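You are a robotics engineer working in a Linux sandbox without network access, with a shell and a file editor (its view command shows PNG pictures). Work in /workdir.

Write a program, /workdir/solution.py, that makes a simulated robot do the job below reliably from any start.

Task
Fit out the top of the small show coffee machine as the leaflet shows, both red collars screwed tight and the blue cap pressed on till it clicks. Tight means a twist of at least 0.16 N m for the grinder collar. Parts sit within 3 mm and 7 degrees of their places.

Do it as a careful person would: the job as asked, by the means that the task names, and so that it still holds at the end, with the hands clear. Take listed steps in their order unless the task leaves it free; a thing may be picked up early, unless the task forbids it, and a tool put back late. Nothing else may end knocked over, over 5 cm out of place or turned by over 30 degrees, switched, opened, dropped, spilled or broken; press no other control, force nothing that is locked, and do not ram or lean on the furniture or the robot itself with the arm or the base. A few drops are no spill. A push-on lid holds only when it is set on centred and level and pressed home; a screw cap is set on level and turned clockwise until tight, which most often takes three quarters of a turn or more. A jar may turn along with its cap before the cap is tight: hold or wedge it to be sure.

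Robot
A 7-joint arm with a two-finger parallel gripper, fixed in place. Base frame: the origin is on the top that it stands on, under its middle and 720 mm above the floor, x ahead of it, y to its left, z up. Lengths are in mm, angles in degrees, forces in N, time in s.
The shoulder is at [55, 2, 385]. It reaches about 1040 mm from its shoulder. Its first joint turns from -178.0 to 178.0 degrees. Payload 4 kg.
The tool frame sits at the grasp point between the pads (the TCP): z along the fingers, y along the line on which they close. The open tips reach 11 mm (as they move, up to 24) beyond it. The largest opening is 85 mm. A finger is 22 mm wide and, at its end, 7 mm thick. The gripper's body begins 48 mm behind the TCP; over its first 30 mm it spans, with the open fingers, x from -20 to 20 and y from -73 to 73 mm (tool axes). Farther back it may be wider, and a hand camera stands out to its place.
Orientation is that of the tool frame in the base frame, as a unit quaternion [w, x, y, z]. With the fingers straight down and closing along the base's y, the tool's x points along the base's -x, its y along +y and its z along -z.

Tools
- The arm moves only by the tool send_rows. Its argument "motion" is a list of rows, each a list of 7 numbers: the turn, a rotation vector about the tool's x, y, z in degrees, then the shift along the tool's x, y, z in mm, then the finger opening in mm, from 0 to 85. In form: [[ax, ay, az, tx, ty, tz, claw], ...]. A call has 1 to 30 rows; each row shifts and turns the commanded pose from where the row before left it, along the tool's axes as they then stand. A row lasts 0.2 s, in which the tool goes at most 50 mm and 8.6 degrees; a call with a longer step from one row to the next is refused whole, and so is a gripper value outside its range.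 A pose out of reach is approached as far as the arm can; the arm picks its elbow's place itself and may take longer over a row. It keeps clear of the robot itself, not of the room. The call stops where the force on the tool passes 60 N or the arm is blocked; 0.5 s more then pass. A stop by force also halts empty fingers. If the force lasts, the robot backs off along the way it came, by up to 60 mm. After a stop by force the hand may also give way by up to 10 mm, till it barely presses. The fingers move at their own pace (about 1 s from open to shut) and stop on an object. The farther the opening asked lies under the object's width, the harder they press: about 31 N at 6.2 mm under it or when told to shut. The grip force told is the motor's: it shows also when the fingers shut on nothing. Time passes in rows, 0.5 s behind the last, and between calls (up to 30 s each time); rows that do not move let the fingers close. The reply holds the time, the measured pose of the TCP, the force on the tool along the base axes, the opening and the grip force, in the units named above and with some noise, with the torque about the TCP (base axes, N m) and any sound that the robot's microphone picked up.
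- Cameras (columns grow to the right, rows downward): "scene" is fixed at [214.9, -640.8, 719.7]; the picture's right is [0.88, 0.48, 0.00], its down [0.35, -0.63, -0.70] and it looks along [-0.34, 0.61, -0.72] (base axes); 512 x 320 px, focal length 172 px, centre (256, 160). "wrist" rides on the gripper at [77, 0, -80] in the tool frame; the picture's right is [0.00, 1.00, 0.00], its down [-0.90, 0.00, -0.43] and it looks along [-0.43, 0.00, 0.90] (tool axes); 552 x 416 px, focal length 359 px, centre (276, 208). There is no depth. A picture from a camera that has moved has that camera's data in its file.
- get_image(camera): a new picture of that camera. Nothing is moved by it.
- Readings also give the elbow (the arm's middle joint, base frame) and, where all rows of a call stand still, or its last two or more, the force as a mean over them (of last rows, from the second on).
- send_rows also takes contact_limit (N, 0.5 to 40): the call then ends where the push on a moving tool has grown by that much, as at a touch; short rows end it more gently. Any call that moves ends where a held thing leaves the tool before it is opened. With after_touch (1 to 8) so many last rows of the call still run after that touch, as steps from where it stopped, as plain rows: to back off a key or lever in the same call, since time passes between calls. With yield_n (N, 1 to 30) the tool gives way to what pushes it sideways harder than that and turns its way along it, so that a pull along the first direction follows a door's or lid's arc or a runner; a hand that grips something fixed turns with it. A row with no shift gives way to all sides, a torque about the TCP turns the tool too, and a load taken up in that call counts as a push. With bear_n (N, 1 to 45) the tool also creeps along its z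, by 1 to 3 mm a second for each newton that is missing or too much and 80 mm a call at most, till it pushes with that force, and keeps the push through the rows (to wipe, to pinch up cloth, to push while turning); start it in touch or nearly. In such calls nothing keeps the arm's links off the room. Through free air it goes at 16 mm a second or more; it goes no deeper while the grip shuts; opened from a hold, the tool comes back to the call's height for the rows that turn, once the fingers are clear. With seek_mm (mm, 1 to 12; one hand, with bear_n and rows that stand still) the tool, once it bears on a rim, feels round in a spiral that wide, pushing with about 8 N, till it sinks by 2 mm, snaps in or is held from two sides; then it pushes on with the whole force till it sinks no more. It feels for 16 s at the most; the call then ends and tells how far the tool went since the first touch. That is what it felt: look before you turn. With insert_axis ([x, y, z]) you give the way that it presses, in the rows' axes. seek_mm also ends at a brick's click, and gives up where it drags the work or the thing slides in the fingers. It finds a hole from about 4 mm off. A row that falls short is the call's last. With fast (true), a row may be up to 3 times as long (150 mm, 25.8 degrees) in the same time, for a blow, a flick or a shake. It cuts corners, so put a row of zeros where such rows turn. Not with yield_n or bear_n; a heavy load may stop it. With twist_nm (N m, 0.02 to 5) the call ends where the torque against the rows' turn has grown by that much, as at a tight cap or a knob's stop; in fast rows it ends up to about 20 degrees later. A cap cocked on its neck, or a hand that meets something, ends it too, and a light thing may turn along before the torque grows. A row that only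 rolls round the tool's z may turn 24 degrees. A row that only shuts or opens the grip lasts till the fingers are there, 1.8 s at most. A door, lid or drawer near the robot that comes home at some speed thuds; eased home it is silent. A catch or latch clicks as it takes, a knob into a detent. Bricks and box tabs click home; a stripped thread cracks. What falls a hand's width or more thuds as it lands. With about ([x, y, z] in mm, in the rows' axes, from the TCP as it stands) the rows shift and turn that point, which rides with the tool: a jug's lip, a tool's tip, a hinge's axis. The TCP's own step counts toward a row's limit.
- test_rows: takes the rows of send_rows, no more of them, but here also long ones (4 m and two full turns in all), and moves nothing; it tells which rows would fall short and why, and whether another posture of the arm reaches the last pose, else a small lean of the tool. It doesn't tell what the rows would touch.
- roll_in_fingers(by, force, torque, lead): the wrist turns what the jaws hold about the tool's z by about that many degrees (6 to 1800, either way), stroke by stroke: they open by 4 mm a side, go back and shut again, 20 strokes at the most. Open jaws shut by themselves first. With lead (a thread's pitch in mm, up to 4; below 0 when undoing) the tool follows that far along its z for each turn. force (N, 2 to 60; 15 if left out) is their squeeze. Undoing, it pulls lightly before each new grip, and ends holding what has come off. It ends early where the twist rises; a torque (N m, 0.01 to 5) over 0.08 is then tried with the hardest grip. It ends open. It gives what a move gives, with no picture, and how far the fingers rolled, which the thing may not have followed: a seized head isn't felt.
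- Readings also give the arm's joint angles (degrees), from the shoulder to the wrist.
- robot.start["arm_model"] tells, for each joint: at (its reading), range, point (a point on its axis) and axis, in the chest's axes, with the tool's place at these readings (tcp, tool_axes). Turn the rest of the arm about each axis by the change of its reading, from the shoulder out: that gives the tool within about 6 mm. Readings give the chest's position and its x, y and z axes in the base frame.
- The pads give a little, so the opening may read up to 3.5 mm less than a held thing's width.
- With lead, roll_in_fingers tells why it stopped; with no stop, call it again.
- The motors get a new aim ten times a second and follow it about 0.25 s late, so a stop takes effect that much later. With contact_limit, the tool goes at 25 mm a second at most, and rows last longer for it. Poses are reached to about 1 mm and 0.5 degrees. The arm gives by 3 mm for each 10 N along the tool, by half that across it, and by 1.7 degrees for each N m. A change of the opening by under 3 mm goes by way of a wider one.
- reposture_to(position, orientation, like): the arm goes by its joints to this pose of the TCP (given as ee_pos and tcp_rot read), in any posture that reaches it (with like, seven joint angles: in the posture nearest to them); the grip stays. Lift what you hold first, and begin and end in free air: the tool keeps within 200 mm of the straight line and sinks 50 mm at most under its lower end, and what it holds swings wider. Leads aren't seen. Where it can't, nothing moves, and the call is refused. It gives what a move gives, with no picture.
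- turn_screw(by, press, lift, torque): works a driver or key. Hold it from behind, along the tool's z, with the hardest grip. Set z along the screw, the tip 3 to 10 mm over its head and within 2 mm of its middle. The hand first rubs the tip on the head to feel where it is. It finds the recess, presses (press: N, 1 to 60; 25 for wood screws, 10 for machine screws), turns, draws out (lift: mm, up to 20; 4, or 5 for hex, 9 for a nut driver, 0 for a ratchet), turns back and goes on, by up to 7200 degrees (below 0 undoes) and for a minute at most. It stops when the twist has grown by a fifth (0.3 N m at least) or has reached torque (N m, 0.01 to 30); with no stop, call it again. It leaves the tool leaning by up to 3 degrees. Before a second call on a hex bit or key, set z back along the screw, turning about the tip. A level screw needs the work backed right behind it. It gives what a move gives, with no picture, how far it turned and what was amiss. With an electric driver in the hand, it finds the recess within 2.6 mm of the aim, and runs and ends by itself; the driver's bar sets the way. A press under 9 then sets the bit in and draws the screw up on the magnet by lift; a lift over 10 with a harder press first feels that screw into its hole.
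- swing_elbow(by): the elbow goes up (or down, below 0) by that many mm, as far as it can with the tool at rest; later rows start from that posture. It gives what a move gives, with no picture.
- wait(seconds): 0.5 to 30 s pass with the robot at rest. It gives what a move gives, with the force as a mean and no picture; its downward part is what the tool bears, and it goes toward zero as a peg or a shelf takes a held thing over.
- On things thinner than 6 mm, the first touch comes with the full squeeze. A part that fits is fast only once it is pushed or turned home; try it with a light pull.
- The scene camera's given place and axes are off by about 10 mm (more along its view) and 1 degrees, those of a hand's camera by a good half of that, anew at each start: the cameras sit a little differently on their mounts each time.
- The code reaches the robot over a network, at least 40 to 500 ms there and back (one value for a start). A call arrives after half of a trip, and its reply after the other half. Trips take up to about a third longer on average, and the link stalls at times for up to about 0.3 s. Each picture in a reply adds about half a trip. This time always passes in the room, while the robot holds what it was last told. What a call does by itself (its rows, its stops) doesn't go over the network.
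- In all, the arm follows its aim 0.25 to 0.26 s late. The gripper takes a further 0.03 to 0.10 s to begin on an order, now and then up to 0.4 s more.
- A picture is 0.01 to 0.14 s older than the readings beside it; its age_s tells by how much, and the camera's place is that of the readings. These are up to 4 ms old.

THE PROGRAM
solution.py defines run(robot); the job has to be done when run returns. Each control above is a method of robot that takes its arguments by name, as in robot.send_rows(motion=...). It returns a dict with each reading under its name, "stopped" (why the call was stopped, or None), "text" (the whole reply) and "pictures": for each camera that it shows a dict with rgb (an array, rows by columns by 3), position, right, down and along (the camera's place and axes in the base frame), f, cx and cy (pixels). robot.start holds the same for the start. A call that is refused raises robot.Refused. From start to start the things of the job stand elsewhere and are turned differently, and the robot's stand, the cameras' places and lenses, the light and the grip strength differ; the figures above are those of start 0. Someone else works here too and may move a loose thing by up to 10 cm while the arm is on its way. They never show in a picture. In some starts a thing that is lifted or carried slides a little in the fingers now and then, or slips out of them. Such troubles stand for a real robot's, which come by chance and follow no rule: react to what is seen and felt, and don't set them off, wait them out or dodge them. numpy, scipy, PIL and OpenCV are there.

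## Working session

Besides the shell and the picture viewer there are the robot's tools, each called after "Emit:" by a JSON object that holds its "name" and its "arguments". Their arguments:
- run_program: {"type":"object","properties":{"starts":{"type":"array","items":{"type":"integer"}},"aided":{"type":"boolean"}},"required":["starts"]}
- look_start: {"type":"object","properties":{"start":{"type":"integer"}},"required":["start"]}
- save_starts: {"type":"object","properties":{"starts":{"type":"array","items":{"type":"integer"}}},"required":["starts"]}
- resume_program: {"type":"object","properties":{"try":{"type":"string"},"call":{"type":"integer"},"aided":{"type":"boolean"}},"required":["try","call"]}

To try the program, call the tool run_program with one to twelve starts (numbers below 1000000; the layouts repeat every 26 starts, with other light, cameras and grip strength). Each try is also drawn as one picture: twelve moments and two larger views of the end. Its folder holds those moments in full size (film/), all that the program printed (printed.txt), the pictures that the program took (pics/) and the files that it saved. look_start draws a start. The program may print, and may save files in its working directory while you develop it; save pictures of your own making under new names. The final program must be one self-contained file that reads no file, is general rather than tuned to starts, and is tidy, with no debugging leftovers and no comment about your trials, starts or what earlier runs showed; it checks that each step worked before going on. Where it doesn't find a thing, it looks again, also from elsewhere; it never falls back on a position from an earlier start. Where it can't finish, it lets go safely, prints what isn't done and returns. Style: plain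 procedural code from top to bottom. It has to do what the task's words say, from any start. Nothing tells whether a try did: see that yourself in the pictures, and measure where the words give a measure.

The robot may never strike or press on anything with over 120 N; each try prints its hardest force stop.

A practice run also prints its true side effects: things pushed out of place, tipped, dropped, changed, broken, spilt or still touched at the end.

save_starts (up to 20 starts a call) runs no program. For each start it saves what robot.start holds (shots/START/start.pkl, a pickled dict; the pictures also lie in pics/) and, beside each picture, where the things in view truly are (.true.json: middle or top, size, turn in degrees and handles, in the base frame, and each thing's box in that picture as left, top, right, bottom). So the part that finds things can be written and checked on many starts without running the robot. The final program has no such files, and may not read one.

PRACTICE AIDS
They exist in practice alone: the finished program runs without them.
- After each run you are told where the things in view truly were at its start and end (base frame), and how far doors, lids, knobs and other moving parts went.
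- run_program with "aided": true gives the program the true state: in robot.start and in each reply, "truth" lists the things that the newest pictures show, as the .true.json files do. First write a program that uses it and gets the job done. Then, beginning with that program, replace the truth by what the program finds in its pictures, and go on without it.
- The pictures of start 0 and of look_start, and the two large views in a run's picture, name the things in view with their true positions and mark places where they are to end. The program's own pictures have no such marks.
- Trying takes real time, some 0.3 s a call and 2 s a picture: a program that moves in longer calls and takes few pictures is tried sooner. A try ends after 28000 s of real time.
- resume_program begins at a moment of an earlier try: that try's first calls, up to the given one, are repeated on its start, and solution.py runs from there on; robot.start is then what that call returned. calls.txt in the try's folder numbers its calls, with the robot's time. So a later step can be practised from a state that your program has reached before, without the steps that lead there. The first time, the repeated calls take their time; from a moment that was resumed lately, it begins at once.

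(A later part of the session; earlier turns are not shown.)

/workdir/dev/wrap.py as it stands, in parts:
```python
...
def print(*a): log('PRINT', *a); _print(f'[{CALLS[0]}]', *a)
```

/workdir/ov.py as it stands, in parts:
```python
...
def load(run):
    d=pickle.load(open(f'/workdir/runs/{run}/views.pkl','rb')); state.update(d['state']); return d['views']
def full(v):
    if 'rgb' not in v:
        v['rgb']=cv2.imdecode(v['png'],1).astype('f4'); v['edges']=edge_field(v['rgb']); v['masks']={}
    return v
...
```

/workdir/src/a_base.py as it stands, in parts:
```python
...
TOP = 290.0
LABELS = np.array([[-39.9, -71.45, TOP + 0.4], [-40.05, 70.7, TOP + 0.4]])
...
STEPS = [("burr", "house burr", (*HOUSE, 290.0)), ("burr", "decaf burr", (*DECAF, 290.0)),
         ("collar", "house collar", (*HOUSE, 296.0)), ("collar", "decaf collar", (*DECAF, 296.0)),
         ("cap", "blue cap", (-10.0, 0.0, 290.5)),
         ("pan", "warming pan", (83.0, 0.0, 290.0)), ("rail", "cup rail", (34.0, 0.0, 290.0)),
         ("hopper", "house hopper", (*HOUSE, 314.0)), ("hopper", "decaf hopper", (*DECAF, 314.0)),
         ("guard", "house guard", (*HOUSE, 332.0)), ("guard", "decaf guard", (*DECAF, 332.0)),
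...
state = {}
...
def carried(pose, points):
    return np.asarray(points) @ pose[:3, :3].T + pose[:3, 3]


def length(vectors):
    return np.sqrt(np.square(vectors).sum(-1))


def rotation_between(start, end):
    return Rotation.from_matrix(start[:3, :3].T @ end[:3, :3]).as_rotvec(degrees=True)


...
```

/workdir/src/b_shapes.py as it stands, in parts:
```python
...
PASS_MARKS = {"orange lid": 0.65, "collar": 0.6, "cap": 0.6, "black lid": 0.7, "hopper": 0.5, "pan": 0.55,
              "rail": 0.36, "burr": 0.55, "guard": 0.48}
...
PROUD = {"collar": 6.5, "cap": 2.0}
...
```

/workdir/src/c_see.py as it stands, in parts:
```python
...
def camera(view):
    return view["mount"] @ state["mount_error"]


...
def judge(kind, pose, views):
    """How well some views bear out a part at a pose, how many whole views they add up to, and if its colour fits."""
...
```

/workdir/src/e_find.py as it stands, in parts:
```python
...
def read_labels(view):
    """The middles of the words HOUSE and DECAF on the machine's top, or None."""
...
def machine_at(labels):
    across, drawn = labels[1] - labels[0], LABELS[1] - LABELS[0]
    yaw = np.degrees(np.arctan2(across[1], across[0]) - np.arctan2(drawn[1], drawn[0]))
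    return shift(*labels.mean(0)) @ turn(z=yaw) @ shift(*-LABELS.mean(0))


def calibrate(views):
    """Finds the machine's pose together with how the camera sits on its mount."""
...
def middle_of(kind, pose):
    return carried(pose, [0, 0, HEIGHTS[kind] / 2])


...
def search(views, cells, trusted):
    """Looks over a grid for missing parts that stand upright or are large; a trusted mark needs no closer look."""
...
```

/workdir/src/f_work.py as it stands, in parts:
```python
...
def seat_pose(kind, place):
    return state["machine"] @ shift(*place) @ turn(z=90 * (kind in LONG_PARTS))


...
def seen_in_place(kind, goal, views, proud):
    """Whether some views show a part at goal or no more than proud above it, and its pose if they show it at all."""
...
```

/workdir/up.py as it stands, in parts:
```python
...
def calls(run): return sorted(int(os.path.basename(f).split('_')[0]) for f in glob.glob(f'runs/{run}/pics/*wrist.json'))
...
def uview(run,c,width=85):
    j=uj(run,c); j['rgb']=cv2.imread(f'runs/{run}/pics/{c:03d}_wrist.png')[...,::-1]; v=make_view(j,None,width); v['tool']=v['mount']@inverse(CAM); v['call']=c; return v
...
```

View /workdir/pics/a.png

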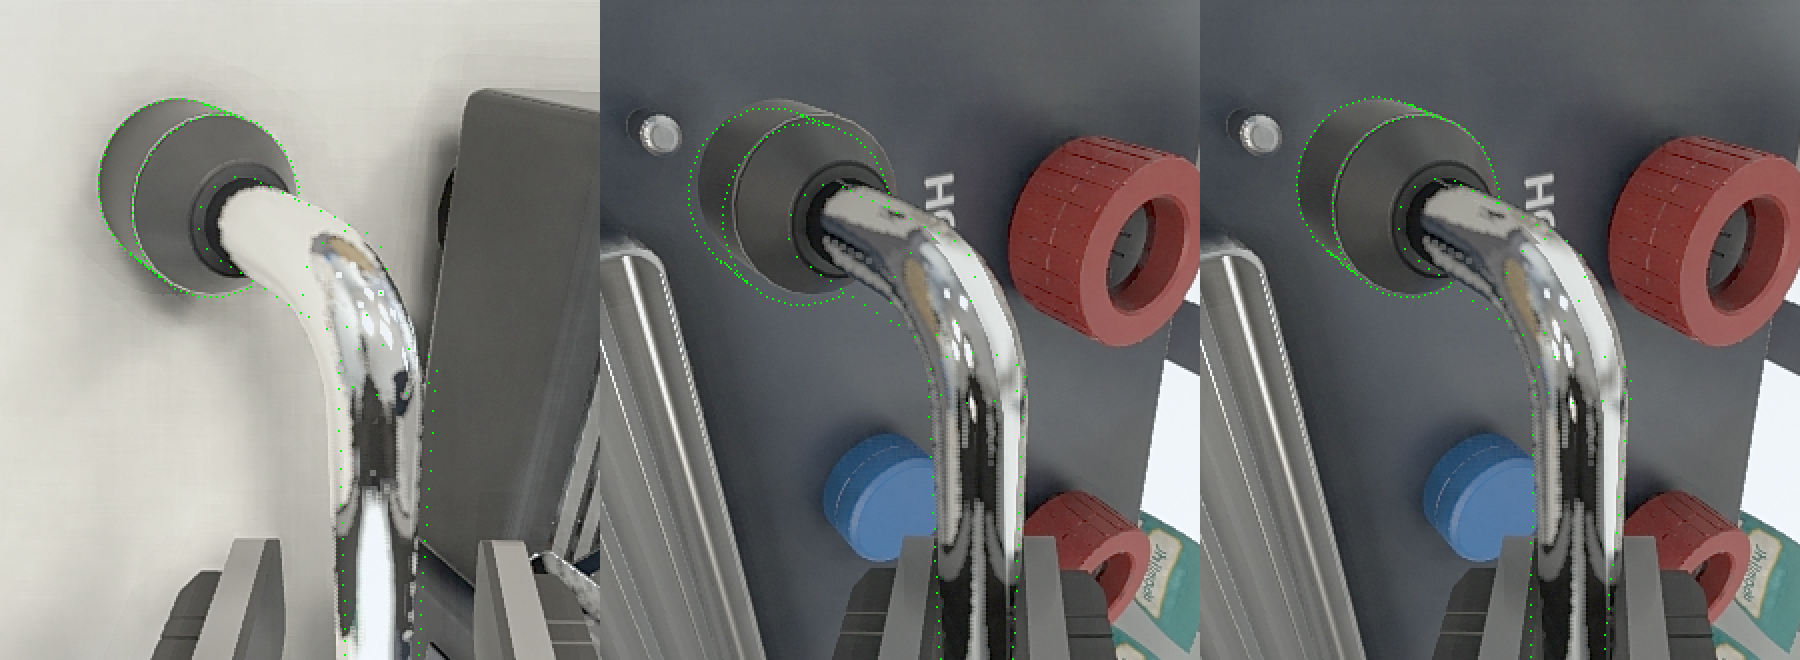

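```bash
cd /workdir && python3 - <<'EOF'
import glob,re
for f in sorted(glob.glob('runs/0[234]*/log.txt')):
    L=[l.rstrip() for l in open(f) if re.search(r'plan rail|SITS rail|hold rail|PRINT cup rail|set down \[\(.rail',l)]
    if any((m:=re.search(r"'lean', (\d+)",l)) and int(m[1])>20 for l in L):
        print(f)
        for l in L[:9]: print('   ',re.sub(r'array|np\.\w+','',l)[:170])
EOF
```

```text
runs/025_start124/log.txt
    [270 705s] plan rail ([0.13, -0.41, -0.9], 'lean', 25, 32, ([11.2,  3.1]))
    [288 744s] hold rail w 11.5 change [ 0.1  0.1 -0. ] tilt [0.2] err [1.  0.2 0.3] true tilt 0
    [297 763s] SITS rail True (([0.3, 0.3, 1.8]), ([1.2, 1.3, 0.1])) [(([ 0.5,  0.3, -0. ]), 0)]
    [464 1090s] SITS rail True (([0.2, 0.2, 2. ]), ([1.8, 1. , 0.1])) [(([ 0.5,  0.3, -0. ]), 0)]
runs/025_start127/log.txt
    [297 689s] plan rail ([-0.07, -0.63, -0.77], 'lean', 39, 32, ([19.9, 20.1]))
    [314 722s] hold rail w 11.8 change [ 1.4 -0.3 -1.2] tilt [0.6] err [ 3.1  0.5 -1.3] true tilt 2
    [326 744s] SITS rail True (([-0.5,  0.4, -0.5]), ([ 1.2, -0.3, -0.1])) [(([ 0.1,  0.4, -0. ]), 0)]
runs/031_start139/log.txt
    [279 696s] plan rail ([-0.53, -0.02, -0.85], 'lean', 31, 32, ([12.4, 24.7]))
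    [295 726s] hold rail w 11.5 change [-0.2  0.   0.1] tilt [0.1] err [-0.4 -1.  -0.9] true tilt 2
    [318 772s] SITS rail True (([1.1, 0.7, 0.8]), ([0.8, 1. , 0.1])) [(([1.3, 0.6, 0. ]), 0)]
runs/032_start136/log.txt
    [19 914s] plan rail None
    [21 917s] plan rail ([-0.28, -0.03, -0.96], 'lean', 90, 46, ([40., 28.]))
    [37 950s] hold rail w 25.4 change [-0.1 -0.7 -0.1] tilt [100.] err [-1.1  2.5 -1.7] true tilt 97
    [50 978s] set down [('rail', ([209.5, 511.8]), (-0.23))]
    [53 984s] plan rail None
    [55 989s] plan rail ([0.14, 0.0, -0.99], 'lean', 100, 46, ([40. , 33.6]))
    [65 1007s] PRINT cup rail: the fingers missed the rail
    [69 1013s] plan rail None
    [71 1016s] plan rail ([0.08, 0.14, -0.99], 'lean', 90, 46, ([40., 35.]))
runs/034_start136/log.txt
    [19 915s] plan rail None
    [21 919s] plan rail ([-0.18, -0.06, -0.98], 'lean', 90, 46, ([30.5, 31.5]))
    [35 948s] hold rail w 25.9 change [ 0.1 -0.1  0. ] tilt [101.2] err [-1.3  3.7 10.7] true tilt 106
    [49 979s] set down [('rail', ([234.8, 462.4]), (-0.19))]
    [51 983s] plan rail None
    [53 987s] plan rail ([0.09, -0.17, -0.98], 'lean', 90, 46, ([40. , 28.7]))
    [65 1009s] hold rail w 25.3 change [ 0.9 -1.9  0.4] tilt [101.2] err [ 1.2 -2.2 -0.7] true tilt 101
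    [79 1040s] set down [('rail', ([233. , 466.8]), (-0.19))]
    [81 1045s] plan rail None
runs/035_start136/log.txt
    [19 916s] plan rail None
    [21 920s] plan rail ([-0.46, -0.16, -0.87], 'lean', 72, 46, ([34.9, 19.5]))
    [41 959s] hold rail w 25.9 change [ 0.2 -0.  -0.2] tilt [5.8] err [ 0.8 -2.3  2.6] true tilt 8
    [56 994s] set down [('rail', ([160.4, 648.1]), (1.0))]
    [59 1001s] plan rail ([0.0, -0.0, -1.0], 'lean', 0, 32, ([31. , 28.9]))
    [75 1032s] hold rail w 11.8 change [ 0.3 -0.  -0. ] tilt [0.3] err [0.2 0.3 0.3] true tilt 0
    [95 1071s] SITS rail True (([-0. , -0.3,  0.8]), ([ 0.8, -0.4, -0.1])) [(([-0.3,  0.4, -0. ]), 0)]
    [95 1071s] PRINT cup rail True
runs/037_start165/log.txt
    [238 698s] plan rail ([-0.53, -0.02, -0.85], 'lean', 31, 32, ([12.2, 24.4]))
    [254 732s] hold rail w 11.8 change [ 0.1  0.1 -0. ] tilt [0.2] err [ 1.   0.5 -0.7] true tilt 1
    [267 761s] SITS rail True (([-0.2,  0.3, -1. ]), ([ 1.1, -0. , -0.3])) [(([-0.3, -0.5, -0. ]), 0)]
```

```bash
cd /workdir && export OMP_NUM_THREADS=1 OPENBLAS_NUM_THREADS=1; python3 - <<'EOF'
from up import *
for r in ('044_start1034','046_start1054','046_start1057','047_start1063'):
    state.update(mount_error=np.eye(4),held=None,loose=[],fitted=[],clutter=[]); C=calls(r)
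    V=[uview(r,c) for c in C[1:17]]
    print(r,[(v['call'],int(camera(v)[2,3]),read_labels(v) is not None) for v in V])
    i=next(i for i,v in enumerate(V) if read_labels(v) is not None); state['machine']=machine_at(read_labels(V[i]))
    W=[v for v in V[i+1:] if length((camera(v)[:3,3]+camera(v)[:3,2]*(TOP-camera(v)[2,3])/camera(v)[2,2]-carried(state['machine'],LABELS).mean(0)))<62 or v is V[i+1]]
    print(len(W),calibrate(W),calibrate(W),state['machine'][:2,3],state['mount_error'][:3,3],rotation_between(np.eye(4),state['mount_error']))
    g=seat_pose('rail',STEPS[6][2]); V=[uview(r,c) for c in C[-2:]]; ok,p=seen_in_place('rail',g,V,0); print(ok,judge('rail',p,V))
EOF
```

```text
044_start1034 [(3, 668, True), (4, 668, True), (9, 527, True), (11, 504, False), (15, 450, False), (17, 464, False), (21, 499, False), (24, 527, True), (29, 566, True), (32, 543, True), (36, 480, True), (38, 501, False), (42, 536, True), (44, 563, True), (52, 513, False), (59, 506, False)]
13 True True [326.44  50.  ] [  2.92  -0.7  -20.46] [-0.33 -0.04  0.19]
True (np.float64(0.6185490076539839), np.float64(2.0), np.True_)
046_start1054 [(3, 674, True), (4, 674, True), (9, 534, False), (11, 511, False), (15, 454, False), (17, 469, False), (21, 506, False), (23, 533, True), (29, 569, True), (31, 549, False), (35, 486, False), (37, 510, False), (41, 543, False), (44, 569, True), (52, 519, False), (59, 509, False)]
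13 True True [326.73  50.31] [ 5.78  2.23 21.15] [0.21 0.01 0.13]
True (np.float64(0.6144424739320464), np.float64(2.0), np.True_)
046_start1057 [(3, 675, True), (4, 675, True), (9, 534, True), (11, 511, True), (15, 454, False), (17, 471, False), (21, 504, True), (23, 535, True), (31, 519, False), (37, 511, False), (41, 521, False), (45, 519, False), (49, 519, False), (51, 519, False), (54, 519, False), (59, 519, False)]
7 True True [326.69  49.55] [ 2.05 -0.9  14.41] [-0.13 -0.91 -0.13]
True (np.float64(0.6179310258310823), np.float64(2.0), np.True_)
047_start1063 [(3, 675, True), (4, 675, True), (9, 533, True), (11, 511, True), (15, 452, True), (17, 471, True), (21, 504, True), (23, 534, True), (31, 519, False), (37, 512, False), (41, 519, False), (45, 522, False), (48, 519, False), (51, 519, False), (54, 519, False), (59, 519, False)]
7 True True [326.33  50.12] [ 1.94 -3.63  6.18] [-0.26 -0.14 -0.78]
True (np.float64(0.2922558293960139), np.float64(2.0), np.True_)
```

```bash
cd /workdir && export OMP_NUM_THREADS=1 OPENBLAS_NUM_THREADS=1; cat > t_s.py <<'EOF'
from up import *
R={}
for f in sorted(glob.glob('runs/0[234]*/views.pkl')):
    r=f.split('/')[1]
    if r[:3] not in('025','031','037'): continue
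    V=load(r); done=set()
    for v in V:
        if 'sits_right' in v['who'] and 'check_all' not in v['who'] and v['fitted']:
            p=v['fitted'][-1]; k=p['kind']; g=p['pose']; key=(len(v['fitted']),'tighten' in v['who'] or 'press_home' in v['who'])
            if key in done: continue
            T=[t for t in v['truth'] or [] if k.split()[-1] in t['name'] and length(np.array(t['centre'])-middle_of(k,g))<7.5 and t['tilt']<4]
            if not T: continue
            done.add(key); full(v); ok,P=seen_in_place(k,g,[v],PROUD.get(k,0)); R.setdefault(k,[]).append((round(float(judge(k,P,[v])[0]),2) if P is not None else 0,int(ok),r[:3]+r[9:],v['call']))
            for key in('rgb','edges','masks'): v.pop(key)
for k,L in R.items():
    L.sort(); print(k,len(L),'now %.2f'%(.7*PASS_MARKS[k]),'pass',PASS_MARKS[k],'median',L[len(L)//2][0],'notok',sum(1-l[1] for l in L),L[:4])
EOF
time python3 t_s.py
```

```text
burr 71 now 0.39 pass 0.55 median 0.94 notok 19 [(0.74, 1, '037173', 80), (0.75, 1, '025109', 76), (0.75, 1, '02537', 82), (0.75, 1, '031136', 91)]
collar 140 now 0.42 pass 0.6 median 0.96 notok 0 [(0.89, 1, '025109', 160), (0.9, 1, '025109', 195), (0.9, 1, '025124', 116), (0.9, 1, '037167', 156)]
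cap 68 now 0.42 pass 0.6 median 1.09 notok 0 [(1.0, 1, '031137', 488), (1.03, 1, '031146', 210), (1.04, 1, '037163', 239), (1.05, 1, '02537', 270)]
pan 34 now 0.39 pass 0.55 median 0.86 notok 0 [(0.8, 1, '02537', 299), (0.81, 1, '025124', 266), (0.81, 1, '031146', 247), (0.82, 1, '037167', 281)]
rail 33 now 0.25 pass 0.36 median 0.66 notok 0 [(0.55, 1, '025109', 294), (0.57, 1, '037174', 361), (0.61, 1, '031131', 376), (0.62, 1, '031146', 275)]
hopper 62 now 0.35 pass 0.5 median 0.83 notok 1 [(0, 0, '037173', 355), (0.5, 1, '031117', 507), (0.68, 1, '025107', 369), (0.68, 1, '037159', 326)]
guard 58 now 0.34 pass 0.48 median 0.9 notok 0 [(0.63, 1, '037180', 389), (0.71, 1, '031146', 364), (0.71, 1, '037163', 427), (0.73, 1, '02537', 409)]
black lid 29 now 0.49 pass 0.7 median 0.91 notok 0 [(0.74, 1, '025109', 449), (0.75, 1, '037159', 466), (0.76, 1, '02537', 470), (0.78, 1, '025107', 500)]
orange lid 29 now 0.45 pass 0.65 median 1.04 notok 0 [(0.99, 1, '037174', 530), (1.01, 1, '02537', 497), (1.01, 1, '031117', 721), (1.01, 1, '037165', 419)]
real	0m46.117s
user	0m45.162s
sys	0m0.888s
```

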